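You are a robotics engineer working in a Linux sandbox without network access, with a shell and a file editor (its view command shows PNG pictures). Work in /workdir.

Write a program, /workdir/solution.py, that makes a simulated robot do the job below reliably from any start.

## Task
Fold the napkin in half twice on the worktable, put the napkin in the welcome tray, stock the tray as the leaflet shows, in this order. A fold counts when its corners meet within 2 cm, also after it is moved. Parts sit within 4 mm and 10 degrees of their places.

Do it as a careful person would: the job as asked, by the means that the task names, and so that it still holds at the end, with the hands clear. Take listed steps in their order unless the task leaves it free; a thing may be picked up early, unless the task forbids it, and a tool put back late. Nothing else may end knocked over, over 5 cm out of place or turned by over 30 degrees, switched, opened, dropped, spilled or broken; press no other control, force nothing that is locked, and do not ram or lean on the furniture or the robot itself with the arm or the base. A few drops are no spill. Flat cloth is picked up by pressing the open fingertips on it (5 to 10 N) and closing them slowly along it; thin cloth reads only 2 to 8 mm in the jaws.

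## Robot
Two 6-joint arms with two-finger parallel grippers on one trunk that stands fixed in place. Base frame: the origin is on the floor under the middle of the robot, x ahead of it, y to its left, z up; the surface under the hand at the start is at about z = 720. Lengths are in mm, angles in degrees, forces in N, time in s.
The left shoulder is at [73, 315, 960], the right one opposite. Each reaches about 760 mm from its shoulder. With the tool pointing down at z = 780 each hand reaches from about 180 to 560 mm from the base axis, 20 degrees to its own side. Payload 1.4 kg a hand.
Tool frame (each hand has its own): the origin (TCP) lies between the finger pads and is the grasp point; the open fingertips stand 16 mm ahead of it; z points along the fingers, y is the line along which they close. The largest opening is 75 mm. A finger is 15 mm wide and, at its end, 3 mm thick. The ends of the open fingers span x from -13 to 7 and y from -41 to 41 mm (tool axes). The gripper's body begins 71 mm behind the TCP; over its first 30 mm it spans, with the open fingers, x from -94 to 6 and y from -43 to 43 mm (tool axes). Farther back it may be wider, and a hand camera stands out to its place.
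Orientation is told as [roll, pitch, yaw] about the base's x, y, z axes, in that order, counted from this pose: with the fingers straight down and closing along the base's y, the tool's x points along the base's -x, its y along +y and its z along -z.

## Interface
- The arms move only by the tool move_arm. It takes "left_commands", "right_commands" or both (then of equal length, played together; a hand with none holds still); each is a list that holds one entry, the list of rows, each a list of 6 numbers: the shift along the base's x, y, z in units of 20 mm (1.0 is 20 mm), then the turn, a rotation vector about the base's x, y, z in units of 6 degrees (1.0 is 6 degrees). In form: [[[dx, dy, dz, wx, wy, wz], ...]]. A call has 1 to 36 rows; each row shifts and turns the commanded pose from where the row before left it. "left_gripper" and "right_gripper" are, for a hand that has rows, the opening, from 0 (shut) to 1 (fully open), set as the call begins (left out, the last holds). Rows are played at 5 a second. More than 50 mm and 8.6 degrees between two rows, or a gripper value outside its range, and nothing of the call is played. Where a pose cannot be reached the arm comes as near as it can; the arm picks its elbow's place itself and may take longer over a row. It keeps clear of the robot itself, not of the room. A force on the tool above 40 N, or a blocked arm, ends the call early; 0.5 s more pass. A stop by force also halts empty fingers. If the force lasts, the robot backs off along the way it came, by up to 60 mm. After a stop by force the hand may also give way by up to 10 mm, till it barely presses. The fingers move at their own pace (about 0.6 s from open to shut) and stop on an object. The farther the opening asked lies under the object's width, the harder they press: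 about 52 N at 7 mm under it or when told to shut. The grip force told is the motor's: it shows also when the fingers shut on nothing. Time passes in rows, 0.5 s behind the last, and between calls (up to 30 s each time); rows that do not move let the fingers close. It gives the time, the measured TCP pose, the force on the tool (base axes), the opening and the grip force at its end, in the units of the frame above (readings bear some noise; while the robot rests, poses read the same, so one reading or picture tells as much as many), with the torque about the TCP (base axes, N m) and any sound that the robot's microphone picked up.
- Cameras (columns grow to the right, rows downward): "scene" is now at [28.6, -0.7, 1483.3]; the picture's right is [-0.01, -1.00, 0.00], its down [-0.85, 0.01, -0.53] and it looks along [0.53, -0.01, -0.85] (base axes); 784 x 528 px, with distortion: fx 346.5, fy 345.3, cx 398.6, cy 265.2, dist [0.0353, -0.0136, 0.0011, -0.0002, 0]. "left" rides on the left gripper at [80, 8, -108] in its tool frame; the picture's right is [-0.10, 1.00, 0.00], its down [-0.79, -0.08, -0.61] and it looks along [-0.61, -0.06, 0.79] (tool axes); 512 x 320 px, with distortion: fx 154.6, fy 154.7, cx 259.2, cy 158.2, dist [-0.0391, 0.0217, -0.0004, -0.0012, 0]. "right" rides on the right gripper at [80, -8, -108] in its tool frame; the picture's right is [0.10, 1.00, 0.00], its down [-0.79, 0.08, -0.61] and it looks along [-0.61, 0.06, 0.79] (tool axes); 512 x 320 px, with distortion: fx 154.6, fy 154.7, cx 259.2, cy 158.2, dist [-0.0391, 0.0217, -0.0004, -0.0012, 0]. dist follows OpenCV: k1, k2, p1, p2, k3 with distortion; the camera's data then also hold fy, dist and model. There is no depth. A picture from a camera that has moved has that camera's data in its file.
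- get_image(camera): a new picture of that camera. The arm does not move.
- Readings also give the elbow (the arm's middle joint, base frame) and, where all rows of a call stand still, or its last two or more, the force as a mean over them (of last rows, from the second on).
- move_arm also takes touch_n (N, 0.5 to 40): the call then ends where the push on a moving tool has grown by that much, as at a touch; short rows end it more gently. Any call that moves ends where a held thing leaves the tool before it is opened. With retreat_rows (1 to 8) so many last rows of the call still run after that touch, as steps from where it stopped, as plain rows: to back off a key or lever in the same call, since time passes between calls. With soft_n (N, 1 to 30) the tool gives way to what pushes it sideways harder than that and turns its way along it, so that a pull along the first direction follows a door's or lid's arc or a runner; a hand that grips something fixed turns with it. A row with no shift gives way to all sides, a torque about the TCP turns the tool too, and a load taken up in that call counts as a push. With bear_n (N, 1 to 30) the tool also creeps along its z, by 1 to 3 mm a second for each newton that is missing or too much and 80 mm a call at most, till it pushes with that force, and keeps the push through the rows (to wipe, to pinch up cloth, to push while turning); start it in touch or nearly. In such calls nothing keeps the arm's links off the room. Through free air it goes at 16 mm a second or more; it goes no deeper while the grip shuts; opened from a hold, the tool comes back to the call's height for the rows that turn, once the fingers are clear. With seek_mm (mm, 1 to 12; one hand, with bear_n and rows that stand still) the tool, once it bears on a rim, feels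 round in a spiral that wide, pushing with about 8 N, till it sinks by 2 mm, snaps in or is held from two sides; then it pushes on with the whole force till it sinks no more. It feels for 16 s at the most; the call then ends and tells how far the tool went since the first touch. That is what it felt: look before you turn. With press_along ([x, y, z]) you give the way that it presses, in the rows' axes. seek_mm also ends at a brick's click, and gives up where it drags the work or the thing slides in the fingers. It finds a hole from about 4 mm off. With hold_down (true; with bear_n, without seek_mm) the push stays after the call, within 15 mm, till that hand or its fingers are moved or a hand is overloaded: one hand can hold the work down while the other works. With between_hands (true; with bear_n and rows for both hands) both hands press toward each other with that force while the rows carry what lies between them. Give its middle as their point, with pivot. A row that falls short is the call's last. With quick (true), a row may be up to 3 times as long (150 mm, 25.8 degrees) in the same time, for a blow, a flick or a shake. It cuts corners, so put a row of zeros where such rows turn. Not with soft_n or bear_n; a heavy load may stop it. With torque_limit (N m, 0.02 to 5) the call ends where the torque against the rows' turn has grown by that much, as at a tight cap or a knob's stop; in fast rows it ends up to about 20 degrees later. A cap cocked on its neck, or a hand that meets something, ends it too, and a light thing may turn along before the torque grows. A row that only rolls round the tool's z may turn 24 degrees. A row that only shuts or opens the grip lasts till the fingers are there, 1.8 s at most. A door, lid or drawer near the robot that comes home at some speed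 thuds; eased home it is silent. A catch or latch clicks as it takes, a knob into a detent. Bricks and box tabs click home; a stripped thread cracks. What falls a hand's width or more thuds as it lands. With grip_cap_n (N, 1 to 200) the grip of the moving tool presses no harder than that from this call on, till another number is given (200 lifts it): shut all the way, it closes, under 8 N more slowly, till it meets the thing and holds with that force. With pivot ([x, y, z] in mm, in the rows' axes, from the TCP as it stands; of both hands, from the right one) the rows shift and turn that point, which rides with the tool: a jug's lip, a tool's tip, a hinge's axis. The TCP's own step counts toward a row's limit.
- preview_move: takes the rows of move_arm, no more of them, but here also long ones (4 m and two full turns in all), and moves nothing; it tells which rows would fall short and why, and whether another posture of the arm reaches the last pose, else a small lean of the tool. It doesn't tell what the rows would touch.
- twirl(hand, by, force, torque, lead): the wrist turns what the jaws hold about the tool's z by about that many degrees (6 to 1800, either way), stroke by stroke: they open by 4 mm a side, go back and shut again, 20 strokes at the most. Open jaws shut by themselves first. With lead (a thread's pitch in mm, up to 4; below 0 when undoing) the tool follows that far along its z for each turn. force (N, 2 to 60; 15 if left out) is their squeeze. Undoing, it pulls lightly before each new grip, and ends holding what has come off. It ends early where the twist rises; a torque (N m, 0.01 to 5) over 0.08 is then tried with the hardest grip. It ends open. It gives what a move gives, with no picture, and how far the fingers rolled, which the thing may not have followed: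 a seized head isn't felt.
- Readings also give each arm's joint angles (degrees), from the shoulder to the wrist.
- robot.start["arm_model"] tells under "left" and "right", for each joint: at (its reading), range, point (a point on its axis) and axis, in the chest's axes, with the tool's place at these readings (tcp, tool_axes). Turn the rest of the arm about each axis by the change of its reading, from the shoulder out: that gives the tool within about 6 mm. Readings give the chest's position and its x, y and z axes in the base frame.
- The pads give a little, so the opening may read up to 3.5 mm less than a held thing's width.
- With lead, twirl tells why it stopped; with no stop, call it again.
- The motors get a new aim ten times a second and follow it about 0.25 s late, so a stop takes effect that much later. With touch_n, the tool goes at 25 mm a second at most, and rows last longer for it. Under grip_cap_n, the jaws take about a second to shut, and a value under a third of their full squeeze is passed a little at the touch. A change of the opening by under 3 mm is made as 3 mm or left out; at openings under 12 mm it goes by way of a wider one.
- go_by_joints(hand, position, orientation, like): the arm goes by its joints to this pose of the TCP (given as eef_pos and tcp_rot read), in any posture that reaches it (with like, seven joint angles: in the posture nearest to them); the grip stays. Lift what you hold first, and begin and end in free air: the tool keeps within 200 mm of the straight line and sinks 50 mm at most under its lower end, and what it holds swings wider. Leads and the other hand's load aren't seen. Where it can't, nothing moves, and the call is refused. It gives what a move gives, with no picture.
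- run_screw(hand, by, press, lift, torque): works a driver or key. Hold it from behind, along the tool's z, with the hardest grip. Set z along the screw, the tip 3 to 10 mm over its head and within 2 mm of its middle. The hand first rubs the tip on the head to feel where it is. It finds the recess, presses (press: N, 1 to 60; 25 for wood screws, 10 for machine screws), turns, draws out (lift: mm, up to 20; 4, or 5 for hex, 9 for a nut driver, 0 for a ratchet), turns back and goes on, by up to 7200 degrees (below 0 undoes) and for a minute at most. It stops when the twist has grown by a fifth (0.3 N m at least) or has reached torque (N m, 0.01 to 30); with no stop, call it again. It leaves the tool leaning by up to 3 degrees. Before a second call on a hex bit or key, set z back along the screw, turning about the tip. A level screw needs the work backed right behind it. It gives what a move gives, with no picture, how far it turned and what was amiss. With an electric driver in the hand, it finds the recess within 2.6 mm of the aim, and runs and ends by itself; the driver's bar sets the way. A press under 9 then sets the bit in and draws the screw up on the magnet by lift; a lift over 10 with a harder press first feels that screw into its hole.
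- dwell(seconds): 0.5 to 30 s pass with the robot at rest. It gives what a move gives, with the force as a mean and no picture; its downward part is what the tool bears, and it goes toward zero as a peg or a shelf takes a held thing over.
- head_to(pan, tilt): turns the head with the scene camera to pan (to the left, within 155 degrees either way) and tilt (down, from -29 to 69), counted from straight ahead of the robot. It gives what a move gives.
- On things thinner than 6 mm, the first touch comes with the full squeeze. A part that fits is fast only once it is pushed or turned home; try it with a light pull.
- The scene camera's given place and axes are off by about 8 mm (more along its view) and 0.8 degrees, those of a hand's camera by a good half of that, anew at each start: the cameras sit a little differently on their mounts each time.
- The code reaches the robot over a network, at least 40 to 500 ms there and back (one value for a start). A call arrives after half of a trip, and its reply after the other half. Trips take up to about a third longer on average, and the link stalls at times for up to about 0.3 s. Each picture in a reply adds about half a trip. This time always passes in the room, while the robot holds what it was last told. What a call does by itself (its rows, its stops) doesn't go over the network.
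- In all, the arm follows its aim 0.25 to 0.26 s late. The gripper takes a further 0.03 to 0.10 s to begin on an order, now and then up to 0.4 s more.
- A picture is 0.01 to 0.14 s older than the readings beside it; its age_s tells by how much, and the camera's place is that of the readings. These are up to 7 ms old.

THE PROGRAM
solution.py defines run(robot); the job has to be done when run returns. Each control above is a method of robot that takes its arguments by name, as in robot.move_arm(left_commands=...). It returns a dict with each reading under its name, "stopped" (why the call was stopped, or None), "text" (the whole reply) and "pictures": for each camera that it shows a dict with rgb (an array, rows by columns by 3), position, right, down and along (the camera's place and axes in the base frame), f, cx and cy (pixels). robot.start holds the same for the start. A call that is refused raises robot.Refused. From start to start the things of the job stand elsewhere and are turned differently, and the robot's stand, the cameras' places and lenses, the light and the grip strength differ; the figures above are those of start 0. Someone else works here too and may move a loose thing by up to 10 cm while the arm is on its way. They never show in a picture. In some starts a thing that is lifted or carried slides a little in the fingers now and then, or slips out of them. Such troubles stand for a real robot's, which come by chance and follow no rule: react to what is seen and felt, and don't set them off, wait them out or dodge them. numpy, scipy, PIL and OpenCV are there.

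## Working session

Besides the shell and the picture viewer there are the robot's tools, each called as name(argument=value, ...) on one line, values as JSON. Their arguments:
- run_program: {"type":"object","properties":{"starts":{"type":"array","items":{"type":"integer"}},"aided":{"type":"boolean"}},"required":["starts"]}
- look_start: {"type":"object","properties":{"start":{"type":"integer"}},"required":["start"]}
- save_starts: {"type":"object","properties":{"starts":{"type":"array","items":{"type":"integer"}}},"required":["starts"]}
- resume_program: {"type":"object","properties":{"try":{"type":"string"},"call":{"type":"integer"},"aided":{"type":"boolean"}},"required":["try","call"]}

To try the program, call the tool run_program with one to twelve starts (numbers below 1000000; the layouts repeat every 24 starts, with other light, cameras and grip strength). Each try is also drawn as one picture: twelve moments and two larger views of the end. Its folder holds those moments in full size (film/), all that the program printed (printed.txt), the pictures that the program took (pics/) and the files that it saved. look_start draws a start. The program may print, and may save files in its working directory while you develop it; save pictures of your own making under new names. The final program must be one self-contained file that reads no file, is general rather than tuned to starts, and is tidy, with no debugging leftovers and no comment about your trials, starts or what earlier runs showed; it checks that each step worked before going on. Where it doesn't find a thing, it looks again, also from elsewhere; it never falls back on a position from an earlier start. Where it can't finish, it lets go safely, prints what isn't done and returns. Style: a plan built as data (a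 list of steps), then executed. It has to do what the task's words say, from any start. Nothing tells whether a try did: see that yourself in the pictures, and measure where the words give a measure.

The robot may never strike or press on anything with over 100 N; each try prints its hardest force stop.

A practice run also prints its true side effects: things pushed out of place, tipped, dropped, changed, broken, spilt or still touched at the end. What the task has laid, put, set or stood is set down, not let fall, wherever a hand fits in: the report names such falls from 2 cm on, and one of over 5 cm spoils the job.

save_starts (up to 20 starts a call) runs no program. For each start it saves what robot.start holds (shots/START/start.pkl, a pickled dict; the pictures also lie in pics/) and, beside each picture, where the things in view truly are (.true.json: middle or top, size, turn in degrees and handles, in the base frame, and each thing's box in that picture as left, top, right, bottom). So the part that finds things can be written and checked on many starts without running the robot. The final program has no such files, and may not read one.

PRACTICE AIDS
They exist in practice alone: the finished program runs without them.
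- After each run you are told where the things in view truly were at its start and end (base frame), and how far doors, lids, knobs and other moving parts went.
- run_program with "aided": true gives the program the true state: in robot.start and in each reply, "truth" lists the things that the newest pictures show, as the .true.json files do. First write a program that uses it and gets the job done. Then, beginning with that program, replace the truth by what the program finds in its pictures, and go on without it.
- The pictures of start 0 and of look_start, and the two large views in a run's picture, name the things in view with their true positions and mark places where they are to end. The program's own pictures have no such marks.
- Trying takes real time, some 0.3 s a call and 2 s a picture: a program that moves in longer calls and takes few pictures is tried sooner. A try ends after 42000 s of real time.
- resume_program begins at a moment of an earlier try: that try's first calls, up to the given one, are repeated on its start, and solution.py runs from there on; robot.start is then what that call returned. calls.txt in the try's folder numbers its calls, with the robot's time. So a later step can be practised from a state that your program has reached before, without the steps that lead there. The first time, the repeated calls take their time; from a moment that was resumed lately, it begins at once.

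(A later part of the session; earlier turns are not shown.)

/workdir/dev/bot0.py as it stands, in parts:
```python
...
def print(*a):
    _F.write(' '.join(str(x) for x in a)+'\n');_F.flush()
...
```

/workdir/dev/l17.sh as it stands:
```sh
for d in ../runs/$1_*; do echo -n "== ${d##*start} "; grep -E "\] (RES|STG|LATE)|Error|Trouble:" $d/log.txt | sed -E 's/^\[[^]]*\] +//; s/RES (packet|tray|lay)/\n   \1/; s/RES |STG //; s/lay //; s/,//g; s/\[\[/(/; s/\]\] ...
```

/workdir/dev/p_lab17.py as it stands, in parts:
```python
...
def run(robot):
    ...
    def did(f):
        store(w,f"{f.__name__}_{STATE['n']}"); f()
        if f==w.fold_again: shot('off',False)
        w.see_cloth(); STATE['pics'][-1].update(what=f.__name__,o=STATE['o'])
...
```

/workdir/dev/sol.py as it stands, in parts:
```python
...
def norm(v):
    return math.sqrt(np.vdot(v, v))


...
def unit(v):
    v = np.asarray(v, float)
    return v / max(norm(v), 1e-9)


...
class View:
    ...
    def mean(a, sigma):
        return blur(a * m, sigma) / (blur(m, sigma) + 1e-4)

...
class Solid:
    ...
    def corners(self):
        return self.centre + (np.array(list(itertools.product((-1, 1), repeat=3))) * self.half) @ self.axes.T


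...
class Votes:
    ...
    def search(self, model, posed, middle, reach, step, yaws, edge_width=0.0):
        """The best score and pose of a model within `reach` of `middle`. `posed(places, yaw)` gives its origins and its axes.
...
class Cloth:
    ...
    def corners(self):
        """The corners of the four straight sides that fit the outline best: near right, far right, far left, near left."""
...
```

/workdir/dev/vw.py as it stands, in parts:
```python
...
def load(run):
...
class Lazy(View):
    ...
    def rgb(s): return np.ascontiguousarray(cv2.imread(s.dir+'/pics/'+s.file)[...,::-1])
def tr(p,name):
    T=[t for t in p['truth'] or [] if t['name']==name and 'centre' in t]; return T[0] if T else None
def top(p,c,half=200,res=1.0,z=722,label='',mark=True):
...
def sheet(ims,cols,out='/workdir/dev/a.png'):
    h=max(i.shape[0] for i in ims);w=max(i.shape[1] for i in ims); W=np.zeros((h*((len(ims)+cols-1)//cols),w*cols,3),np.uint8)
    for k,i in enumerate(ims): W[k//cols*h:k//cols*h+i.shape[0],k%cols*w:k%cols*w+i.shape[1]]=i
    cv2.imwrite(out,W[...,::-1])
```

run_program(starts=[1128,1129,1130,1131,1132,1133,1135,1136,1137,1138,1143,1147], aided=true)

```text
start 1128: the program ran to its end; ended at 506 s after 231 calls; force stops 0; side effects: none; picture: runs/128_start1128/film.png
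truly, at the start (base frame, mm): napkin middle [457.0, 40.0, 742.0], its own corners [[462.0, 38.0, 720.0], [503.0, -40.0, 725.0], [401.0, 6.0, 721.0], [464.0, 132.0, 721.0]], 20% lying open; worktable top [660.0, -5.0, 720.0], turned -90.0 degrees; welcome tray top [536.0, -276.0, 726.0], turned 166.0 degrees; welcome tray middle [521.0, -337.0, 734.0], turned 166.0 degrees; schnapps flask middle [333.0, 363.0, 790.0], turned -149.0 degrees; cranberry jam jar middle [661.0, 262.0, 740.0], turned -86.0 degrees; apricot jam jar middle [267.0, 301.0, 740.0], turned 87.0 degrees; little honey jar middle [602.0, 360.0, 753.0], turned -122.0 degrees; pewter cup middle [539.0, 404.0, 751.0], turned 52.0 degrees; pewter cup middle [424.0, 365.0, 751.0], turned -92.0 degrees; souvenir cow bell middle [422.0, 285.0, 757.0], turned -92.0 degrees; wooden heart middle [410.0, 481.0, 730.0], turned 179.0 degrees; pantry board middle [463.0, 324.0, 724.0], turned -92.0 degrees
truly, at the end (base frame, mm): napkin middle [450.0, -6.0, 725.0], its own corners [[529.0, 71.0, 721.0], [530.0, 44.0, 722.0], [485.0, 67.0, 721.0], [511.0, 75.0, 724.0]], 28% lying open; worktable top [660.0, -5.0, 720.0], turned -90.0 degrees; welcome tray top [536.0, -276.0, 726.0], turned 166.0 degrees; welcome tray middle [521.0, -337.0, 734.0], turned 166.0 degrees; schnapps flask middle [333.0, 364.0, 790.0], turned -149.0 degrees; cranberry jam jar middle [661.0, 262.0, 740.0], turned -86.0 degrees; apricot jam jar middle [267.0, 301.0, 740.0], turned 87.0 degrees; pewter cup middle [539.0, 404.0, 751.0], turned 52.0 degrees; pewter cup middle [424.0, 366.0, 751.0], turned -92.0 degrees; wooden heart middle [410.0, 481.0, 730.0], turned 179.0 degrees; welcome tray leaflet middle [821.0, -29.0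, 853.0], turned -92.0 degrees; pantry board middle [463.0, 324.0, 724.0], turned -92.0 degrees

start 1129: the program ran to its end; ended at 468 s after 202 calls; force stops 0; side effects: none; picture: runs/128_start1129/film.png
truly, at the start (base frame, mm): napkin middle [457.0, -60.0, 742.0], its own corners [[462.0, -62.0, 720.0], [503.0, -140.0, 725.0], [401.0, -94.0, 721.0], [464.0, 32.0, 721.0]], 20% lying open; worktable top [660.0, -105.0, 720.0], turned -90.0 degrees; welcome tray top [431.0, -384.0, 726.0], turned -90.0 degrees; welcome tray middle [494.0, -384.0, 734.0], turned -90.0 degrees; schnapps flask middle [609.0, 392.0, 740.0], turned 180.0 degrees; cranberry jam jar middle [654.0, 196.0, 740.0], turned 95.0 degrees; apricot jam jar middle [322.0, 159.0, 753.0], turned 1.0 degrees; little honey jar middle [534.0, 312.0, 753.0], turned -153.0 degrees; pewter cup middle [360.0, 285.0, 751.0], turned 122.0 degrees; pewter cup middle [420.0, 270.0, 751.0], turned -90.0 degrees; souvenir cow bell middle [420.0, 190.0, 757.0], turned -90.0 degrees; wooden heart middle [369.0, 155.0, 759.0], turned 92.0 degrees; pantry board middle [460.0, 230.0, 724.0], turned -90.0 degrees
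truly, at the end (base frame, mm): napkin middle [416.0, -396.0, 730.0], its own corners [[504.0, -343.0, 734.0], [492.0, -336.0, 728.0], [486.0, -339.0, 743.0], [505.0, -363.0, 740.0]], 27% lying open; worktable top [660.0, -105.0, 720.0], turned -90.0 degrees; welcome tray top [397.0, -376.0, 726.0], turned -89.0 degrees; welcome tray middle [460.0, -376.0, 734.0], turned -89.0 degrees; schnapps flask middle [609.0, 392.0, 740.0], turned 180.0 degrees; cranberry jam jar middle [654.0, 196.0, 740.0], turned 95.0 degrees; apricot jam jar middle [322.0, 159.0, 753.0], turned 1.0 degrees; little honey jar middle [534.0, 312.0, 753.0], turned -153.0 degrees; pewter cup middle [360.0, 285.0, 751.0], turned 122.0 degrees; pewter cup middle [420.0, 270.0, 751.0], turned -90.0 degrees; souvenir cow bell middle [420.0, 190.0, 757.0], turned -90.0 degrees; wooden heart middle [369.0, 155.0, 759.0], turned 92.0 degrees; welcome tray leaflet middle [822.0, -39.0, 853.0], turned -95.0 degrees

start 1130: the program ran to its end; ended at 458 s after 197 calls; force stops 0; side effects: none; picture: runs/128_start1130/film.png
truly, at the start (base frame, mm): napkin middle [507.0, 90.0, 742.0], its own corners [[512.0, 88.0, 720.0], [553.0, 10.0, 725.0], [451.0, 56.0, 721.0], [514.0, 182.0, 721.0]], 20% lying open; worktable top [710.0, 45.0, 720.0], turned -90.0 degrees; welcome tray top [589.0, -256.0, 726.0], turned 158.0 degrees; welcome tray middle [565.0, -314.0, 734.0], turned 158.0 degrees; schnapps flask middle [622.0, 447.0, 790.0], turned -78.0 degrees; cranberry jam jar middle [638.0, 369.0, 753.0], turned -78.0 degrees; apricot jam jar middle [387.0, 305.0, 753.0], turned -1.0 degrees; little honey jar middle [565.0, 354.0, 753.0], turned -78.0 degrees; pewter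 cup middle [501.0, 464.0, 751.0], turned 85.0 degrees; pewter cup middle [429.0, 436.0, 751.0], turned -13.0 degrees; souvenir cow bell middle [446.0, 292.0, 757.0], turned 97.0 degrees; wooden heart middle [394.0, 359.0, 759.0], turned -172.0 degrees; pantry board middle [522.0, 386.0, 724.0], turned -78.0 degrees
truly, at the end (base frame, mm): napkin middle [462.0, 76.0, 721.0], its own corners [[319.0, 221.0, 721.0], [322.0, -69.0, 733.0], [606.0, -66.0, 721.0], [608.0, 226.0, 721.0]], 98% lying open; worktable top [710.0, 45.0, 720.0], turned -90.0 degrees; welcome tray top [562.0, -247.0, 726.0], turned 158.0 degrees; welcome tray middle [538.0, -306.0, 734.0], turned 158.0 degrees; schnapps flask middle [622.0, 447.0, 790.0], turned -78.0 degrees; cranberry jam jar middle [638.0, 369.0, 753.0], turned -78.0 degrees; apricot jam jar middle [387.0, 305.0, 753.0], turned -1.0 degrees; little honey jar middle [565.0, 354.0, 753.0], turned -78.0 degrees; pewter cup middle [501.0, 464.0, 751.0], turned 85.0 degrees; pewter cup middle [429.0, 436.0, 751.0], turned -13.0 degrees; souvenir cow bell middle [446.0, 292.0, 757.0], turned 97.0 degrees; wooden heart middle [394.0, 359.0, 759.0], turned -172.0 degrees; pantry board middle [522.0, 386.0, 724.0], turned -78.0 degrees; welcome tray leaflet middle [830.0, 137.0, 853.0], turned -84.0 degrees

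start 1131: the program ran to its end; ended at 468 s after 171 calls; force stops 0; side effects: none; picture: runs/128_start1131/film.png
truly, at the start (base frame, mm): napkin middle [457.0, 40.0, 742.0], its own corners [[462.0, 38.0, 720.0], [503.0, -40.0, 725.0], [401.0, 6.0, 721.0], [464.0, 132.0, 721.0]], 20% lying open; worktable top [660.0, -5.0, 720.0], turned -90.0 degrees; welcome tray top [536.0, -342.0, 726.0], turned 124.0 degrees; welcome tray middle [484.0, -378.0, 734.0], turned 124.0 degrees; schnapps flask middle [494.0, 492.0, 740.0], turned -1.0 degrees; cranberry jam jar middle [652.0, 255.0, 740.0], turned 93.0 degrees; apricot jam jar middle [351.0, 200.0, 740.0], turned 1.0 degrees; little honey jar middle [495.0, 290.0, 753.0], turned -90.0 degrees; pewter cup middle [495.0, 370.0, 751.0], turned -90.0 degrees; pewter cup middle [367.0, 412.0, 751.0], turned 123.0 degrees; souvenir cow bell middle [420.0, 290.0, 757.0], turned -90.0 degrees; wooden heart middle [280.0, 363.0, 730.0], turned 129.0 degrees; pantry board middle [460.0, 330.0, 724.0], turned -90.0 degrees
truly, at the end (base frame, mm): napkin middle [406.0, 16.0, 723.0], its own corners [[483.0, 165.0, 721.0], [526.0, -120.0, 722.0], [270.0, -134.0, 731.0], [275.0, 143.0, 728.0]], 82% lying open; worktable top [660.0, -5.0, 720.0], turned -90.0 degrees; welcome tray top [536.0, -342.0, 726.0], turned 124.0 degrees; welcome tray middle [484.0, -378.0, 734.0], turned 124.0 degrees; schnapps flask middle [494.0, 492.0, 740.0], turned -1.0 degrees; cranberry jam jar middle [652.0, 255.0, 740.0], turned 93.0 degrees; apricot jam jar middle [351.0, 200.0, 740.0], turned 1.0 degrees; little honey jar middle [495.0, 290.0, 753.0], turned -90.0 degrees; pewter cup middle [495.0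, 370.0, 751.0], turned -90.0 degrees; pewter cup middle [367.0, 412.0, 751.0], turned 123.0 degrees; souvenir cow bell middle [420.0, 290.0, 757.0], turned -90.0 degrees; wooden heart middle [280.0, 363.0, 730.0], turned 129.0 degrees; pantry board middle [460.0, 330.0, 724.0], turned -90.0 degrees

start 1132: the program ran to its end; ended at 540 s after 224 calls; force stops 0; side effects: none; picture: runs/128_start1132/film.png
truly, at the start (base frame, mm): napkin middle [507.0, -60.0, 742.0], its own corners [[512.0, -62.0, 720.0], [553.0, -140.0, 725.0], [451.0, -94.0, 721.0], [514.0, 32.0, 721.0]], 20% lying open; worktable top [710.0, -105.0, 720.0], turned -90.0 degrees; welcome tray top [546.0, -400.0, 726.0], turned 156.0 degrees; welcome tray middle [520.0, -457.0, 734.0], turned 156.0 degrees; schnapps flask middle [651.0, 252.0, 790.0], turned -50.0 degrees; cranberry jam jar middle [388.0, 215.0, 753.0], turned 89.0 degrees; apricot jam jar middle [316.0, 316.0, 740.0], turned -93.0 degrees; little honey jar middle [545.0, 190.0, 753.0], turned -90.0 degrees; pewter cup middle [560.0, 358.0, 736.0], turned -4.0 degrees; pewter cup middle [647.0, 361.0, 736.0], turned 178.0 degrees; souvenir cow bell middle [470.0, 190.0, 757.0], turned -90.0 degrees; wooden heart middle [434.0, 311.0, 759.0], turned -64.0 degrees; pantry board middle [510.0, 230.0, 724.0], turned -90.0 degrees
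truly, at the end (base frame, mm): napkin middle [549.0, -389.0, 730.0], its own corners [[520.0, -291.0, 727.0], [516.0, -296.0, 728.0], [523.0, -298.0, 738.0], [537.0, -291.0, 727.0]], 26% lying open; worktable top [710.0, -105.0, 720.0], turned -90.0 degrees; welcome tray top [546.0, -400.0, 726.0], turned 156.0 degrees; welcome tray middle [520.0, -457.0, 734.0], turned 156.0 degrees; schnapps flask middle [651.0, 252.0, 790.0], turned -50.0 degrees; cranberry jam jar middle [388.0, 215.0, 753.0], turned 89.0 degrees; apricot jam jar middle [316.0, 316.0, 740.0], turned -93.0 degrees; little honey jar middle [545.0, 190.0, 753.0], turned -90.0 degrees; pewter cup middle [560.0, 358.0, 736.0], turned -4.0 degrees; pewter cup middle [647.0, 361.0, 736.0], turned 178.0 degrees; souvenir cow bell middle [470.0, 190.0, 757.0], turned -90.0 degrees; wooden heart middle [434.0, 311.0, 759.0], turned -64.0 degrees; welcome tray leaflet middle [870.0, -46.0, 853.0], turned -108.0 degrees

start 1133: the program ran to its end; ended at 511 s after 193 calls; force stops 0; side effects: none; picture: runs/128_start1133/film.png
truly, at the start (base frame, mm): napkin middle [457.0, 40.0, 742.0], its own corners [[462.0, 38.0, 720.0], [503.0, -40.0, 725.0], [401.0, 6.0, 721.0], [464.0, 132.0, 721.0]], 20% lying open; worktable top [660.0, -5.0, 720.0], turned -90.0 degrees; welcome tray top [485.0, -279.0, 726.0], turned 180.0 degrees; welcome tray middle [485.0, -342.0, 734.0], turned 180.0 degrees; schnapps flask middle [541.0, 495.0, 740.0], turned 1.0 degrees; cranberry jam jar middle [592.0, 264.0, 753.0], turned -176.0 degrees; apricot jam jar middle [258.0, 251.0, 739.0], turned 107.0 degrees; little honey jar middle [644.0, 383.0, 740.0], turned -89.0 degrees;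 pewter cup middle [487.0, 371.0, 751.0], turned -88.0 degrees; pewter cup middle [398.0, 463.0, 736.0], turned -8.0 degrees; souvenir cow bell middle [415.0, 288.0, 757.0], turned -88.0 degrees; wooden heart middle [311.0, 468.0, 730.0], turned 8.0 degrees; pantry board middle [454.0, 329.0, 724.0], turned -88.0 degrees
truly, at the end (base frame, mm): napkin middle [487.0, -287.0, 731.0], its own corners [[443.0, -193.0, 728.0], [432.0, -212.0, 736.0], [439.0, -215.0, 743.0], [454.0, -193.0, 727.0]], 25% lying open; worktable top [660.0, -5.0, 720.0], turned -90.0 degrees; welcome tray top [485.0, -279.0, 726.0], turned 180.0 degrees; welcome tray middle [485.0, -342.0, 734.0], turned 180.0 degrees; schnapps flask middle [541.0, 495.0, 740.0], turned 1.0 degrees; cranberry jam jar middle [592.0, 264.0, 753.0], turned -176.0 degrees; apricot jam jar middle [258.0, 251.0, 739.0], turned 107.0 degrees; little honey jar middle [644.0, 383.0, 740.0], turned -89.0 degrees; pewter cup middle [487.0, 371.0, 751.0], turned -88.0 degrees; pewter cup middle [398.0, 463.0, 736.0], turned -8.0 degrees; souvenir cow bell middle [415.0, 288.0, 757.0], turned -88.0 degrees; wooden heart middle [311.0, 468.0, 730.0], turned 8.0 degrees; welcome tray leaflet middle [721.0, -66.0, 853.0], turned -89.0 degrees

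start 1135: the program ran to its end; ended at 521 s after 225 calls; force stops 0; side effects: none; picture: runs/128_start1135/film.png
truly, at the start (base frame, mm): napkin middle [507.0, -110.0, 742.0], its own corners [[512.0, -112.0, 720.0], [553.0, -190.0, 725.0], [451.0, -144.0, 721.0], [514.0, -18.0, 721.0]], 20% lying open; worktable top [710.0, -155.0, 720.0], turned -90.0 degrees; welcome tray top [506.0, -583.0, 726.0], turned -81.0 degrees; welcome tray middle [568.0, -573.0, 734.0], turned -81.0 degrees; schnapps flask middle [639.0, 242.0, 790.0], turned -35.0 degrees; cranberry jam jar middle [654.0, 165.0, 753.0], turned 92.0 degrees; apricot jam jar middle [378.0, 53.0, 740.0], turned 176.0 degrees; little honey jar middle [547.0, 137.0, 753.0], turned -92.0 degrees; pewter cup middle [408.0, 206.0, 751.0], turned 5.0 degrees; pewter cup middle [549.0, 315.0, 736.0], turned 173.0 degrees; souvenir cow bell middle [472.0, 140.0, 757.0], turned -92.0 degrees; wooden heart middle [413.0, 261.0, 759.0], turned 108.0 degrees; pantry board middle [513.0, 178.0, 724.0], turned -92.0 degrees
truly, at the end (base frame, mm): napkin middle [478.0, -482.0, 730.0], its own corners [[555.0, -420.0, 741.0], [554.0, -419.0, 741.0], [557.0, -436.0, 744.0], [556.0, -439.0, 742.0]], 26% lying open; worktable top [710.0, -155.0, 720.0], turned -90.0 degrees; welcome tray top [449.0, -476.0, 726.0], turned -82.0 degrees; welcome tray middle [512.0, -467.0, 734.0], turned -82.0 degrees; schnapps flask middle [639.0, 242.0, 790.0], turned -35.0 degrees; cranberry jam jar middle [654.0, 165.0, 753.0], turned 92.0 degrees; apricot jam jar middle [444.0, 353.0, 744.0], turned -29.0 degrees; little honey jar middle [547.0, 137.0, 753.0], turned -92.0 degrees; pewter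 cup middle [408.0, 206.0, 751.0], turned 5.0 degrees; pewter cup middle [549.0, 315.0, 736.0], turned 173.0 degrees; souvenir cow bell middle [472.0, 140.0, 757.0], turned -92.0 degrees; wooden heart middle [413.0, 261.0, 759.0], turned 108.0 degrees; welcome tray leaflet middle [836.0, -97.0, 853.0], turned -84.0 degrees

start 1136: the program ran to its end; ended at 520 s after 224 calls; force stops 1, the hardest at 40 N; side effects: none; picture: runs/128_start1136/film.png
truly, at the start (base frame, mm): napkin middle [457.0, -110.0, 742.0], its own corners [[462.0, -112.0, 720.0], [503.0, -190.0, 725.0], [401.0, -144.0, 721.0], [464.0, -18.0, 721.0]], 20% lying open; worktable top [660.0, -155.0, 720.0], turned -90.0 degrees; welcome tray top [424.0, -521.0, 726.0], turned -109.0 degrees; welcome tray middle [484.0, -542.0, 734.0], turned -109.0 degrees; schnapps flask middle [545.0, 251.0, 790.0], turned -126.0 degrees; cranberry jam jar middle [601.0, 118.0, 753.0], turned 89.0 degrees; apricot jam jar middle [313.0, 124.0, 753.0], turned -146.0 degrees; little honey jar middle [595.0, 184.0, 753.0], turned -83.0 degrees; pewter cup middle [263.0, 209.0, 736.0], turned -89.0 degrees; pewter cup middle [462.0, 259.0, 751.0], turned -26.0 degrees; souvenir cow bell middle [420.0, 140.0, 757.0], turned -90.0 degrees; wooden heart middle [370.0, 313.0, 730.0], turned 179.0 degrees; pantry board middle [460.0, 180.0, 724.0], turned -90.0 degrees
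truly, at the end (base frame, mm): napkin middle [399.0, -442.0, 731.0], its own corners [[363.0, -364.0, 729.0], [368.0, -346.0, 727.0], [334.0, -354.0, 727.0], [382.0, -351.0, 734.0]], 28% lying open; worktable top [660.0, -155.0, 720.0], turned -90.0 degrees; welcome tray top [406.0, -434.0, 726.0], turned -110.0 degrees; welcome tray middle [465.0, -455.0, 734.0], turned -110.0 degrees; schnapps flask middle [545.0, 251.0, 790.0], turned -126.0 degrees; cranberry jam jar middle [601.0, 118.0, 753.0], turned 89.0 degrees; apricot jam jar middle [313.0, 124.0, 753.0], turned -146.0 degrees; little honey jar middle [595.0, 184.0, 753.0], turned -83.0 degrees; pewter cup middle [263.0, 209.0, 736.0], turned -89.0 degrees; pewter cup middle [462.0, 259.0, 751.0], turned -26.0 degrees; souvenir cow bell middle [420.0, 140.0, 757.0], turned -90.0 degrees; wooden heart middle [370.0, 313.0, 730.0], turned 179.0 degrees

start 1137: the program ran to its end; ended at 485 s after 216 calls; force stops 0; side effects: none; picture: runs/128_start1137/film.png
truly, at the start (base frame, mm): napkin middle [507.0, -110.0, 742.0], its own corners [[512.0, -112.0, 720.0], [553.0, -190.0, 725.0], [451.0, -144.0, 721.0], [514.0, -18.0, 721.0]], 20% lying open; worktable top [710.0, -155.0, 720.0], turned -90.0 degrees; welcome tray top [520.0, -568.0, 726.0], turned -16.0 degrees; welcome tray middle [537.0, -507.0, 734.0], turned -16.0 degrees; schnapps flask middle [644.0, 270.0, 790.0], turned 3.0 degrees; cranberry jam jar middle [699.0, 158.0, 740.0], turned 92.0 degrees; apricot jam jar middle [399.0, 180.0, 753.0], turned -168.0 degrees; little honey jar middle [541.0, 152.0, 753.0], turned -90.0 degrees; pewter cup middle [548.0, 261.0, 751.0], turned -29.0 degrees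; pewter cup middle [380.0, 58.0, 736.0], turned 178.0 degrees; souvenir cow bell middle [466.0, 153.0, 757.0], turned -90.0 degrees; wooden heart middle [369.0, 243.0, 759.0], turned 150.0 degrees; pantry board middle [507.0, 193.0, 724.0], turned -90.0 degrees
truly, at the end (base frame, mm): napkin middle [437.0, -108.0, 726.0], its own corners [[349.0, -64.0, 721.0], [370.0, -37.0, 721.0], [374.0, -24.0, 731.0], [407.0, -26.0, 721.0]], 26% lying open; worktable top [710.0, -155.0, 720.0], turned -90.0 degrees; welcome tray top [493.0, -562.0, 726.0], turned -17.0 degrees; welcome tray middle [511.0, -502.0, 734.0], turned -17.0 degrees; schnapps flask middle [644.0, 270.0, 790.0], turned 3.0 degrees; cranberry jam jar middle [699.0, 158.0, 740.0], turned 92.0 degrees; pantry board middle [507.0, 193.0, 724.0], turned -90.0 degrees

start 1138: the program ran to its end; ended at 445 s after 186 calls; force stops 0; side effects: none; picture: runs/128_start1138/film.png
truly, at the start (base frame, mm): napkin middle [507.0, -10.0, 742.0], its own corners [[512.0, -12.0, 720.0], [553.0, -90.0, 725.0], [451.0, -44.0, 721.0], [514.0, 82.0, 721.0]], 20% lying open; worktable top [710.0, -55.0, 720.0], turned -90.0 degrees; welcome tray top [593.0, -430.0, 726.0], turned 83.0 degrees; welcome tray middle [530.0, -422.0, 734.0], turned 83.0 degrees; schnapps flask middle [624.0, 436.0, 740.0], turned 179.0 degrees; cranberry jam jar middle [652.0, 237.0, 753.0], turned -150.0 degrees; apricot jam jar middle [380.0, 210.0, 753.0], turned -137.0 degrees; little honey jar middle [545.0, 240.0, 753.0], turned -90.0 degrees; pewter cup middle [712.0, 300.0, 736.0], turned -105.0 degrees; pewter cup middle [471.0, 343.0, 751.0], turned 57.0 degrees; souvenir cow bell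 middle [314.0, 311.0, 736.0], turned -90.0 degrees; wooden heart middle [353.0, 429.0, 730.0], turned -170.0 degrees; pantry board middle [510.0, 280.0, 724.0], turned -90.0 degrees
truly, at the end (base frame, mm): napkin middle [474.0, -9.0, 721.0], its own corners [[619.0, 144.0, 723.0], [627.0, -147.0, 721.0], [334.0, -163.0, 731.0], [324.0, 132.0, 724.0]], 98% lying open; worktable top [710.0, -55.0, 720.0], turned -90.0 degrees; welcome tray top [593.0, -430.0, 726.0], turned 83.0 degrees; welcome tray middle [530.0, -422.0, 734.0], turned 83.0 degrees; schnapps flask middle [624.0, 436.0, 740.0], turned 179.0 degrees; cranberry jam jar middle [652.0, 237.0, 753.0], turned -150.0 degrees; apricot jam jar middle [380.0, 210.0, 753.0], turned -137.0 degrees; little honey jar middle [545.0, 240.0, 753.0], turned -90.0 degrees; pewter cup middle [712.0, 300.0, 736.0], turned -105.0 degrees; pewter cup middle [471.0, 343.0, 751.0], turned 57.0 degrees; souvenir cow bell middle [314.0, 311.0, 736.0], turned -90.0 degrees; wooden heart middle [353.0, 429.0, 730.0], turned -170.0 degrees

start 1143: the program ran to its end; ended at 384 s after 159 calls; force stops 0; side effects: none; picture: runs/128_start1143/film.png
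truly, at the start (base frame, mm): napkin middle [507.0, -60.0, 742.0], its own corners [[512.0, -62.0, 720.0], [553.0, -140.0, 725.0], [451.0, -94.0, 721.0], [514.0, 32.0, 721.0]], 20% lying open; worktable top [710.0, -105.0, 720.0], turned -90.0 degrees; welcome tray top [545.0, -476.0, 726.0], turned -4.0 degrees; welcome tray middle [549.0, -413.0, 734.0], turned -4.0 degrees; schnapps flask middle [635.0, 318.0, 790.0], turned -113.0 degrees; cranberry jam jar middle [474.0, 312.0, 753.0], turned -102.0 degrees; apricot jam jar middle [382.0, 152.0, 753.0], turned -159.0 degrees; little honey jar middle [563.0, 196.0, 753.0], turned -88.0 degrees; pewter cup middle [379.0, 249.0, 751.0], turned -171.0 degrees; pewter cup middle [551.0, 310.0, 751.0], turned 51.0 degrees; souvenir cow bell middle [488.0, 194.0, 757.0], turned -88.0 degrees; wooden heart middle [405.0, 305.0, 759.0], turned -119.0 degrees; pantry board middle [526.0, 235.0, 724.0], turned -88.0 degrees
truly, at the end (base frame, mm): napkin middle [581.0, -85.0, 728.0], its own corners [[581.0, 57.0, 721.0], [433.0, -25.0, 730.0], [509.0, -150.0, 736.0], [605.0, -200.0, 721.0]], 48% lying open; worktable top [710.0, -105.0, 720.0], turned -90.0 degrees; welcome tray top [514.0, -477.0, 726.0], turned -5.0 degrees; welcome tray middle [519.0, -414.0, 734.0], turned -5.0 degrees; apricot jam jar middle [382.0, 152.0, 753.0], turned -159.0 degrees; little honey jar middle [563.0, 196.0, 753.0], turned -88.0 degrees; pewter cup middle [379.0, 249.0, 751.0], turned -171.0 degrees; souvenir cow bell middle [488.0, 194.0, 757.0], turned -88.0 degrees; wooden heart middle [405.0, 305.0, 759.0], turned -119.0 degrees; pantry board middle [526.0, 235.0, 724.0], turned -88.0 degrees; welcome tray leaflet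 middle [866.0, -145.0, 853.0], turned -79.0 degrees

start 1147: the program ran to its end; ended at 534 s after 219 calls; force stops 0; side effects: none; picture: runs/128_start1147/film.png
truly, at the start (base frame, mm): napkin middle [507.0, -10.0, 742.0], its own corners [[512.0, -12.0, 720.0], [553.0, -90.0, 725.0], [451.0, -44.0, 721.0], [514.0, 82.0, 721.0]], 20% lying open; worktable top [710.0, -55.0, 720.0], turned -90.0 degrees; welcome tray top [550.0, -429.0, 726.0], turned 11.0 degrees; welcome tray middle [537.0, -367.0, 734.0], turned 11.0 degrees; schnapps flask middle [648.0, 323.0, 790.0], turned -95.0 degrees; cranberry jam jar middle [621.0, 251.0, 753.0], turned -89.0 degrees; apricot jam jar middle [401.0, 247.0, 753.0], turned -89.0 degrees; little honey jar middle [546.0, 250.0, 753.0], turned -89.0 degrees; pewter cup middle [551.0, 364.0, 751.0], turned 53.0 degrees; pewter cup middle [470.0, 328.0, 751.0], turned -89.0 degrees; souvenir cow bell middle [396.0, 151.0, 736.0], turned 9.0 degrees; wooden heart middle [329.0, 349.0, 735.0], turned 8.0 degrees; pantry board middle [510.0, 289.0, 724.0], turned -89.0 degrees
truly, at the end (base frame, mm): napkin middle [433.0, 15.0, 724.0], its own corners [[366.0, 96.0, 721.0], [380.0, 95.0, 726.0], [384.0, 92.0, 721.0], [383.0, 94.0, 722.0]], 26% lying open; worktable top [710.0, -55.0, 720.0], turned -90.0 degrees; welcome tray top [550.0, -429.0, 726.0], turned 11.0 degrees; welcome tray middle [537.0, -367.0, 734.0], turned 11.0 degrees; schnapps flask middle [648.0, 323.0, 790.0], turned -95.0 degrees; cranberry jam jar middle [621.0, 251.0, 753.0], turned -89.0 degrees; apricot jam jar middle [401.0, 247.0, 753.0], turned -89.0 degrees; little honey jar middle [546.0, 250.0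, 753.0], turned -89.0 degrees; pewter cup middle [470.0, 328.0, 751.0], turned -89.0 degrees; wooden heart middle [329.0, 349.0, 735.0], turned 8.0 degrees; pantry board middle [510.0, 289.0, 724.0], turned -89.0 degrees; welcome tray leaflet middle [831.0, 44.0, 853.0], turned -98.0 degrees
```

```bash
cd /workdir/dev; ./l17.sh 128 | cut -c1-400; cat > t196.py <<'E'
from vw import *
ims=[]
for r in sys.argv[1:]:
    P=load(r+'*'); row=[]
    for p in P:
        if p['tag']=='hstage' and p['stage'] in('lifted','hA','A','D','off'):
            im=p['view'].rgb[::-1,::-1]; im=im[110:210,215:315] if p['stage']=='lifted' else im[100:320,150:370]
            im=(255*(cv2.resize(im,(220,220),interpolation=cv2.INTER_CUBIC)/255.)**.6).astype('u1'); cv2.putText(im,r[-4:]+p['stage'],(3,14),0,.5,(0,255,0),1); row.append(im)
    p=[p for p in P if p.get('what')=='fold_again']
    if p: row.append(top(p[-1],p[-1]['cloth'].middle,115,1.05))
    ims+=row+[0*row[0]]*(6-len(row))
sheet(ims,6)
E
python t196.py 128_start{1128,1129,1132,1133,1135,1136,1137,1147}
```

```text
== 1128 strip True [6 9] (-1 0|1 1);(0 -1|4 -1)
   hA 56 t [2 -14 2 10] x [-29 -6 11 25]
   A 37 t [-7 -18 6 19] r [-1 -4 6 0]
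   hB 38 t [4 -16 2 10] x [-21 -6 13 14]
   B 50 t [-6 -25 6 24] r [-1 -9 10 0]
   E 48 t [-2 -25 5 22] r [1 -9 11 -3]
   D 50 t [-22 26 7 -11] r [-16 -4 15 5]
   packet True 51 t [-23 26 7 -9] r [-17 -4 15 6];
== 1129 strip True [5 11] (-1 2|3 -4);(1 1|9 -8)
   hA 39 t [-1 -5 -3 9] x [-26 3 12 10]
   A 26 t [-5 -7 -4 16] r [1 3 2 -6]
   hB 52 t [5 -5 -4 4] x [-26 -6 6 26]
   B 23 t [-4 -6 -4 13] r [3 3 3 -9]
   D no
   E 29 t [-7 -8 -2 16] r [5 2 3 -10]
   packet True 28 t [-7 -7 -2 16] r [2 2 4 -8]
   tray False 32 t [-11 -10 2 19] r [-6 1 7 -2];
== 1130 LATE;
== 1131 LATE;
== 1132 strip True [9 9] (-3 -3|6 -7);(9 -8|16 -9)
   hA 39 t [-3 -4 -1 8] x [-26 5 11 11]
   A 20 t [0 -6 -5 12] r [5 2 0 -7]
   D 21 t [-3 8 4 -9] r [-2 -1 8 -5]
   hB 44 t [1 -2 -7 8] x [-24 2 5 18]
   B 22 t [-2 -6 -5 13] r [0 3 3 -6]
   E 28 t [-6 -8 -4 17] r [3 3 4 -9]
   packet True 27 t [-5 -7 -4 17] r [2 3 4 -9]
   tray False 22 t [-2 -8 -3 13] r [-4 0 4 -1];
== 1133 strip True [3 10] (3 2|1 0);(3 2|1 2)
   hA 63 t [-5 -4 5 4] x [-34 -2 18 18]
   A 28 t [-10 -6 5 11] r [-7 -2 6 3]
   D 37 t [-13 8 6 0] r [-22 5 9 7]
   E 18 t [0 -3 -5 8] r [-4 3 3 -2]
   hB 53 t [-3 -3 3 3] x [-28 0 14 14]
   B 22 t [-3 -6 0 10] r [-7 0 7 0]
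   packet True 22 t [-4 -6 0 10] r [-7 0 7 0]
   tray True 31 t [-9 -13 6 16] r [-8 -2 8 3];
== 1135 strip True [6 9] (-1 -6|4 -8);(0 -4|5 -5)
   hA 41 t [2 2 -4 1] x [-24 -6 14 17]
   A 17 t [-3 -2 -5 10] r [3 3 -1 -5]
   hB 39 t [-5 -8 0 14] x [-16 -11 9 18]
   B 28 t [-8 -10 2 16] r [4 1 2 -7]
   D 17 t [-9 7 5 -4] r [3 0 2 -6]
   E 24 t [0 -5 -6 11] r [10 3 -3 -11]
   packet False 23 t [-1 -5 -5 11] r [10 4 -3 -10]
   tray False 20 t [7 -9 -7 9] r [-3 4 4 -6];
== 1136 strip True [5 5] (1 0|-4 -2);(8 -13|-3 -1)
   hA 49 t [13 -7 -5 0] x [-21 -22 16 26]
   A 25 t [2 -16 6 9] r [5 1 -3 -3]
   E 34 t [-5 -19 15 9] r [5 -4 0 -1]
   hB 50 t [12 -16 6 -2] x [-24 -16 16 24]
   B 48 t [-8 -25 23 11] r [7 -2 -3 -2]
   D 27 t [-12 14 -11 8] r [3 1 -2 -2]
   packet False 27 t [-12 14 -10 8] r [3 1 -2 -2]
   tray False 49 t [-26 9 -3 20] r [10 5 -10 -5];
== 1137 strip True [14 21] (-6 -2|16 -13);(-3 -4|16 -15)
   hA 62 t [6 1 -31 25] x [-29 -6 6 30]
   A 62 t [5 -1 -33 29] r [5 2 -2 -5]
   E 67 t [3 -3 -33 34] r [8 0 -2 -7]
   D 51 t [-9 7 26 -24] r [1 -4 6 -3]
   hB 65 t [11 -1 -37 27] x [-22 -5 11 16]
   B 70 t [8 -4 -37 33] r [11 4 -4 -11]
   packet False 69 t [8 -3 -37 32] r [11 4 -2 -12];
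== 1138 LATE;
== 1143 LATE;
== 1147 strip True [5 9] (7 -3|-3 -4);(8 -4|-2 -2)
   hA 29 t [6 -15 3 6] x [-10 -4 -2 16]
   A 35 t [-1 -20 8 13] r [1 6 -2 -4]
   hB 29 t [10 -15 1 4] x [-12 -3 2 12]
   B 34 t [3 -21 7 11] r [2 7 -5 -4]
   D 29 t [-11 16 -1 -4] r [-7 4 1 2]
   E 20 t [5 -11 4 2] r [-2 9 -2 -5]
   packet False 18 t [2 -9 4 4] r [0 8 -3 -5];
```

View /workdir/dev/a.png

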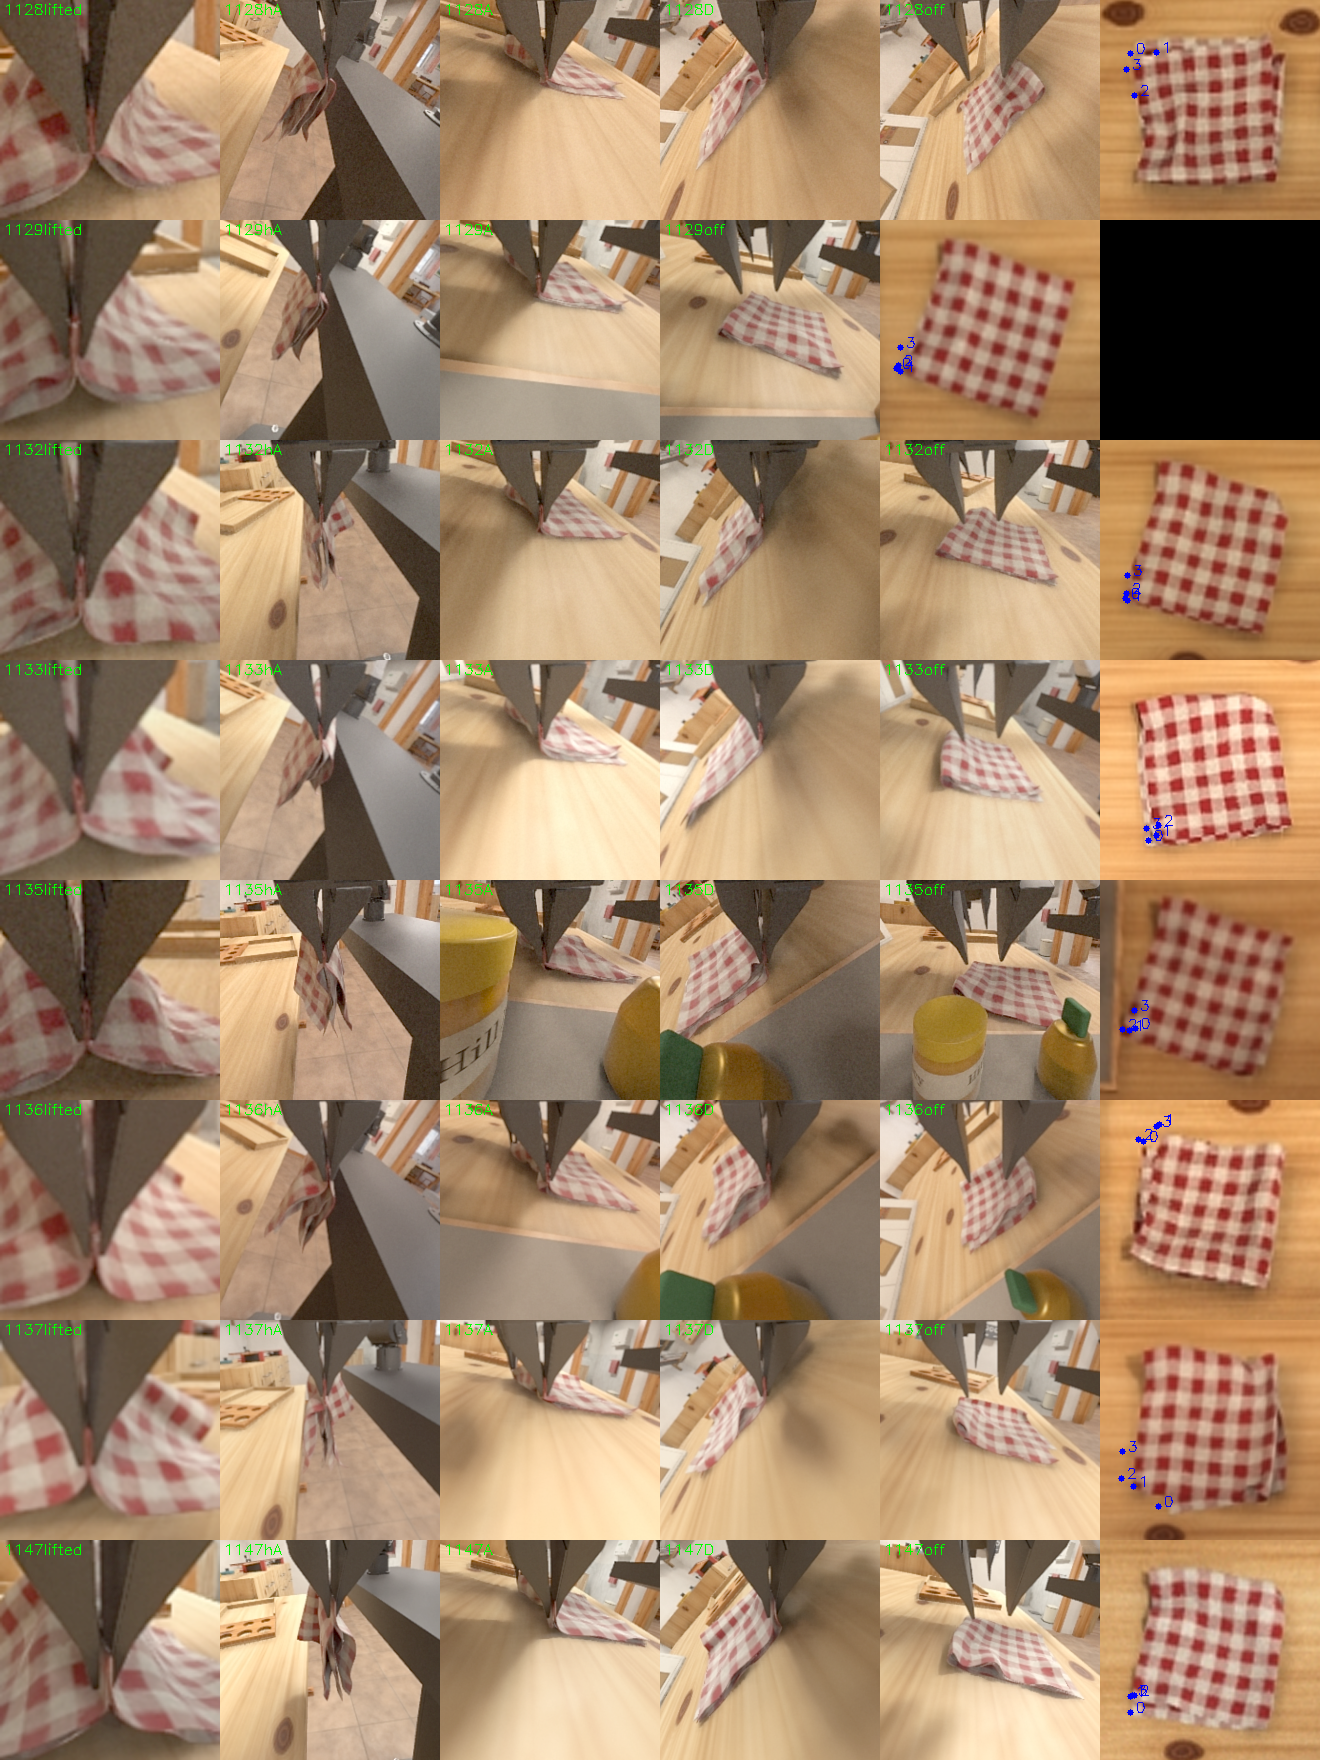

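```bash
cd /workdir/dev; cat > t197.py <<'E'
from vw import *
def ns(p,o,way):
    C=np.array(tr(p,'napkin')['own_corners'],float)[o]; K=p['cloth'].corners(); e=[unit(K[(i+1)%4]-K[i]+K[(i+2)%4]-K[(i+3)%4]) for i in range(4)]
    n=max(e,key=lambda v:v@way); s=np.cross(Z,n); s*=np.sign(s@(C.mean(0)-tr(p,'napkin')['centre'])); D=C-C.mean(0)
    g=max(norm(a-b) for a in C for b in C); f=lambda v:' '.join(f'{x:3.0f}' for x in v)
    return f"{g:3.0f} n{f(D@n)} s{f(D@s)} top{tr(p,'napkin')['top_z']-720:.0f}",g,s
for d in sorted(sum([glob.glob(f'../runs/{r}_*') for r in sys.argv[1:]],[])):
    try: P=load(d.split('/')[-1])
    except Exception as e: continue
    o=None; out=None
    for p in P:
        w=p.get('what'); t=tr(p,'napkin')
        if not t or p['tag']!='scene': continue
        C=np.array(t['own_corners'],float)
        if w=='spread': m=C.mean(0); o=[int(((C-m)@[x,y,0]).argmax()) for x,y in((-1,-1),(1,-1),(1,1),(-1,1))]
        if w=='swivel' and o: oo=o if C[o[0],0]<C[o[3],0] else o[::-1]
        if w=='fold_again' and o:
            a,g,s=ns(p,oo,-X)
            if g<40: print(f"\n{d[8:11]} {d[-4:]} {'L' if s[1]>0 else 'R'}",a,end='')
        if w and w.startswith('pat') and o and g<40: print(' |pat',ns(p,oo,-X)[0],end='')
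E
python t197.py 095 114 119 127 2>&1 | tail -50; grep -n -A22 "def pat" src_old19/m_napkin.py
```

```text
095 t960 L  27 n -0  15  -6  -9 s  4 -11   5   2 top18
095 t967 R  35 n  3  15  -8  -9 s  5 -17   5   7 top20
095 t969 R   9 n -1   3   2  -4 s -3   3  -2   2 top19 |pat   9 n -1   3   2  -4 s -3   3  -2   2 top19
095 t972 L  26 n -1  15  -5  -8 s  3  -7  -2   6 top19
095 t972 L  11 n -2   3   5  -6 s  3  -3  -2   2 top21
095 t974 R  24 n  9   3  -2  -9 s  8 -13   1   3 top30 |pat  30 n 10   3  -2 -10 s 10 -18   3   5 top29
095 t976 R   9 n -3   4   2  -3 s  1  -0  -3   2 top23 |pat  10 n -3   5   1  -3 s  2  -1  -3   2 top23
095 t980 R  10 n  0   6  -2  -4 s  1  -1  -0   1 top26 |pat  10 n  1   5  -3  -4 s  1  -0  -1   0 top26
114 1009 R  26 n  2  13  -9  -6 s -5  -8   6   8 top24
114 1009 R  24 n -2  11  -3  -6 s  3  -8  -3   8 top17
114 1009 L  25 n -7  11   7 -11 s -0  -2  -5   7 top23
114 1009 R  16 n -1  -4   9  -5 s  4   3  -7   0 top16 |pat  16 n -1  -4   9  -5 s  4   3  -7   0 top16
114 1011 R  28 n -2  -5  12  -4 s  7   9 -13  -2 top16
114 1012 R  28 n  3  16  -8 -10 s  3  -6  -2   5 top26
114 1012 R  12 n  4  -0   2  -5 s  3   0  -2  -0 top18 |pat  11 n  4  -0   2  -5 s  3   0  -2  -0 top18
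114 1013 R   9 n -1   2  -0  -0 s  2  -2  -3   2 top23 |pat   9 n -1   3  -1  -1 s  2  -2  -3   2 top23
114 1014 L  24 n -4  -1  12  -7 s  4   5 -12   3 top27
114 1014 L  30 n  2  16  -6 -11 s  5  -7  -3   6 top29
114 1016 R  23 n -1  12  -3  -8 s  1  -6   0   5 top23
114 1016 R  25 n -8   2   2   4 s 11  -9   8 -10 top25 |pat  26 n -8   2   2   4 s 12  -9   9 -12 top26
114 1016 R  26 n -6  -4  13  -3 s  1   1  -3   0 top26
114 1016 R  21 n -2  -5  11  -3 s  7   3  -9  -1 top17
114 1016 R  28 n  1  13  -7  -7 s-10  -8   7  11 top17
114 1018 L  32 n -9   7   2  -1 s 17 -10  -5  -2 top21
114 1021 L  17 n  2   2  -1  -3 s  7   2  -7  -2 top26 |pat  18 n  2   2  -1  -3 s  8   2  -8  -3 top26
114 1023 R  13 n  1   2  -1  -2 s -1  -3   3   1 top17 |pat  11 n  1   2  -0  -3 s -1  -3   3   1 top17
114 1023 R  31 n  6   8 -13  -1 s  3   6 -16   8 top20 |pat  33 n  7   9 -14  -2 s  5   6 -18   6 top17
114 1025 L  29 n -1  12  -5  -7 s  3 -12   0   9 top19
114 1025 L  35 n-19   6   6   7 s  5  10 -19   4 top20 |pat  36 n-21   7   6   8 s  5  10 -19   4 top19
114 1027 L  17 n  2  -0   5  -6 s  1   7  -9   1 top18 |pat  17 n  2  -1   4  -6 s  2   7 -10   1 top18
114 1029 R  31 n -9  16  -3  -5 s  5 -14   8   2 top16
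114 1029 L  17 n -3  10  -3  -4 s  3  -4  -1   2 top16
119 1034 L  14 n  3   3  -1  -5 s -3   2  -4   5 top15
119 1038 L  32 n -9   4   6  -0 s 20  -6  -8  -6 top21
119 1039 R  30 n  1  18  -8 -11 s  3  -5  -1   3 top22
119 1043 R  15 n  2   8  -6  -4 s -3  -1   2   2 top16
119 1050 L  20 n -1  -2  10  -8 s  4   0  -7   3 top40
127 1105 L  23 n  6   3   6 -15 s -4   2   1   1 top34
127 1109 L  20 n  3   5   3 -11 s -2  -4  -3   8 top17
127 1114 L  25 n -4  -1  11  -6 s  5   4 -10   1 top17
127 1117 L  21 n  1   3   6 -11 s  1  -2  -6   7 top19715:    def pat(self):
716-        """Presses the stack of corners flat."""
717-        point = self.inside_corners(self.cloth, 12)
718-        pinches = first((self.choose_pinches({arm: Pinch(point, 0, 8)}, 80) for arm in sorted(self.arms, key=lambda arm: -arm.side * point[1])),
719-                        'no hand reaches the corners')
720-        HOOK('plan', pinches)
721-        for arm, pose in self.approach({arm: replace(pinch, point=point + 15 * Z) for arm, pinch in pinches.items()}).items():
722-            self.body.move({arm: [shifted(pose, -12 * Z)]}, pace=6, rest=3, push={arm: -10 * Z}, pressing=True)
723-            self.body.call('dwell', seconds=2)
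724-            self.body.move({arm: [self.raised(arm, pose, 45)]}, pace=12)
725-
726-    def unfold_strip(self, cloth):
727-        """Takes the upper layer by its hem and draws the napkin out again."""
728-        a, b, c, d = self.in_order(cloth)
729-        inward = unit(b - a + c - d)
730-        for ends in sorted([(a, d), (d, a)], key=lambda ends: -ends[0][1]):
731-            along = unit(ends[1] - ends[0])
732-            yield from self.drawn_out({arm: Pinch(end + 24 * way + 28 * inward, bearing(along), 36)
733-                                       for arm, end, way in zip(self.arms, ends, (along, -along))}, -np.sign(np.cross(along, inward)[2]), 20)
734-
735-    def unfold_packet(self, cloth):
736-        """Takes the upper layer near its corners and hangs the napkin from there."""
737-        corners = self.in_order(cloth)
```

```bash
cd /workdir/dev; cat > t198.py <<'E'
import re,glob,sys,numpy as np
R=[]
for d in sorted(sum([glob.glob(f'../runs/{r}_*') for r in sys.argv[1:]],[])):
    s=open(d+'/log.txt').read()
    if 'RES packet' not in s: continue
    st=eval(re.findall(r'RES strip \w+ \[.*?\] (\[\[.*\]\])',s)[-1]); a,b=s[s.rindex('SAVED fold_once'):].split('SAVED fold_again')
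    m=re.search(r'RES (?:lay A|packet \w+) (\d+) t (\[.*?\]) r (\[.*?\])',b); t,r=np.array(eval(m[2])),np.array(eval(m[3])); n=(r-t)*.707; sx=(r+t)*.707
    mi=lambda b,h:[float(x) for x in re.findall(rf'MISS press {h} op \d+ ([-\d.]+) .* along ([-\d.]+) z ([-\d.]+) roll ([-\d.]+)',b)[-1]]
    g=[np.fromstring(x,sep=' ') for x in re.findall(r'grip left [\d.]+ [\d.]+N nib \[(.*?)\]',b)[:2]]
    print(d[-4:],m[1],'n',n.round(),'s',sx.round(),'out %3.0f in %3.0f'%(n[0]-n[3],n[1]-n[2]),'shear %3d'%(st[1][0]-st[0][0]),'dv %3d'%(st[1][1]-st[0][1]),'missL',mi(b,'left')[::3],'R',mi(b,'right')[0],'f1',mi(a,'left')[0],mi(a,'right')[0])
    R.append((n[0]-n[3],n[1]-n[2],st[1][0]-st[0][0],mi(b,'left')[0],-mi(b,'right')[0]))
R=np.array(R); A=np.c_[np.ones(len(R)),R[:,2:]]
for k in (0,1):
    c,res=np.linalg.lstsq(A,R[:,k],rcond=None)[:2]; sg=np.sqrt(res[0]/(len(R)-4)); print(c.round(2),(sg*np.sqrt(np.diag(np.linalg.inv(A.T@A)))).round(2),sg)
E
python t198.py 127 128; sed -n '/def across_strip/,/def pat/p' src_old18/m_napkin.py | head -30
```

```text
1104 45 n [ -6.  25.  -8. -11.] s [  6. -20.   7.   6.] out   4 in  34 shear  -6 dv   4 missL [0.7, 0.2] R -0.4 f1 2.0 -2.7
1105 23 n [  6.   4.   6. -15.] s [-4.  2.  1.  1.] out  21 in  -3 shear   8 dv  -1 missL [0.9, 0.2] R 0.2 f1 2.9 2.3
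    def across_strip(closed, free):
        """Pinches that raise both layers of the strip between a point of its closed edge and one of its hems."""
        across = unit(free - closed)
        return [Pinch(closed + 14 * across, bearing(across), 44, press=10, exact=True),
                Pinch(free - 16 * across, bearing(across), 72, press=20, exact=True, cant=2.2)]

    def fold_again(self):
        a, b, c, d = self.in_order(self.cloth)
        closed, free = self.cloth.on_border([(b + c) / 2, (a + d) / 2], unit(c - b + d - a))
        HOOK('note', ('snap', [round(norm(p - q), 1) for p, q in zip((closed, free), [(b + c) / 2, (a + d) / 2])]))
        self.lay(self.planned(lambda: self.folds(self.abreast(self.across_strip(closed, free), range(20, 46, 5)), HALF, 210),
                              'there is no room to fold the napkin again'))
        self.layers, self.open_corner = 4, 3 if free[1] > closed[1] else 0

    def inside_corners(self, cloth, by):
        """The point that lies so far inside the stack of the four corners."""
        corner = self.in_order(cloth)[self.open_corner]
        return corner + by * unit(cloth.middle - corner)

    def pat(self):Traceback (most recent call last):
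  File "/workdir/dev/t198.py", line 7, in <module>
    m=re.search(r'RES (?:lay A|packet \w+) (\d+) t (\[.*?\]) r (\[.*?\])',b); t,r=np.array(eval(m[2])),np.array(eval(m[3])); n=(r-t)*.707; sx=(r+t)*.707
                                                                                                ~^^^
TypeError: 'NoneType' object is not subscriptable
```

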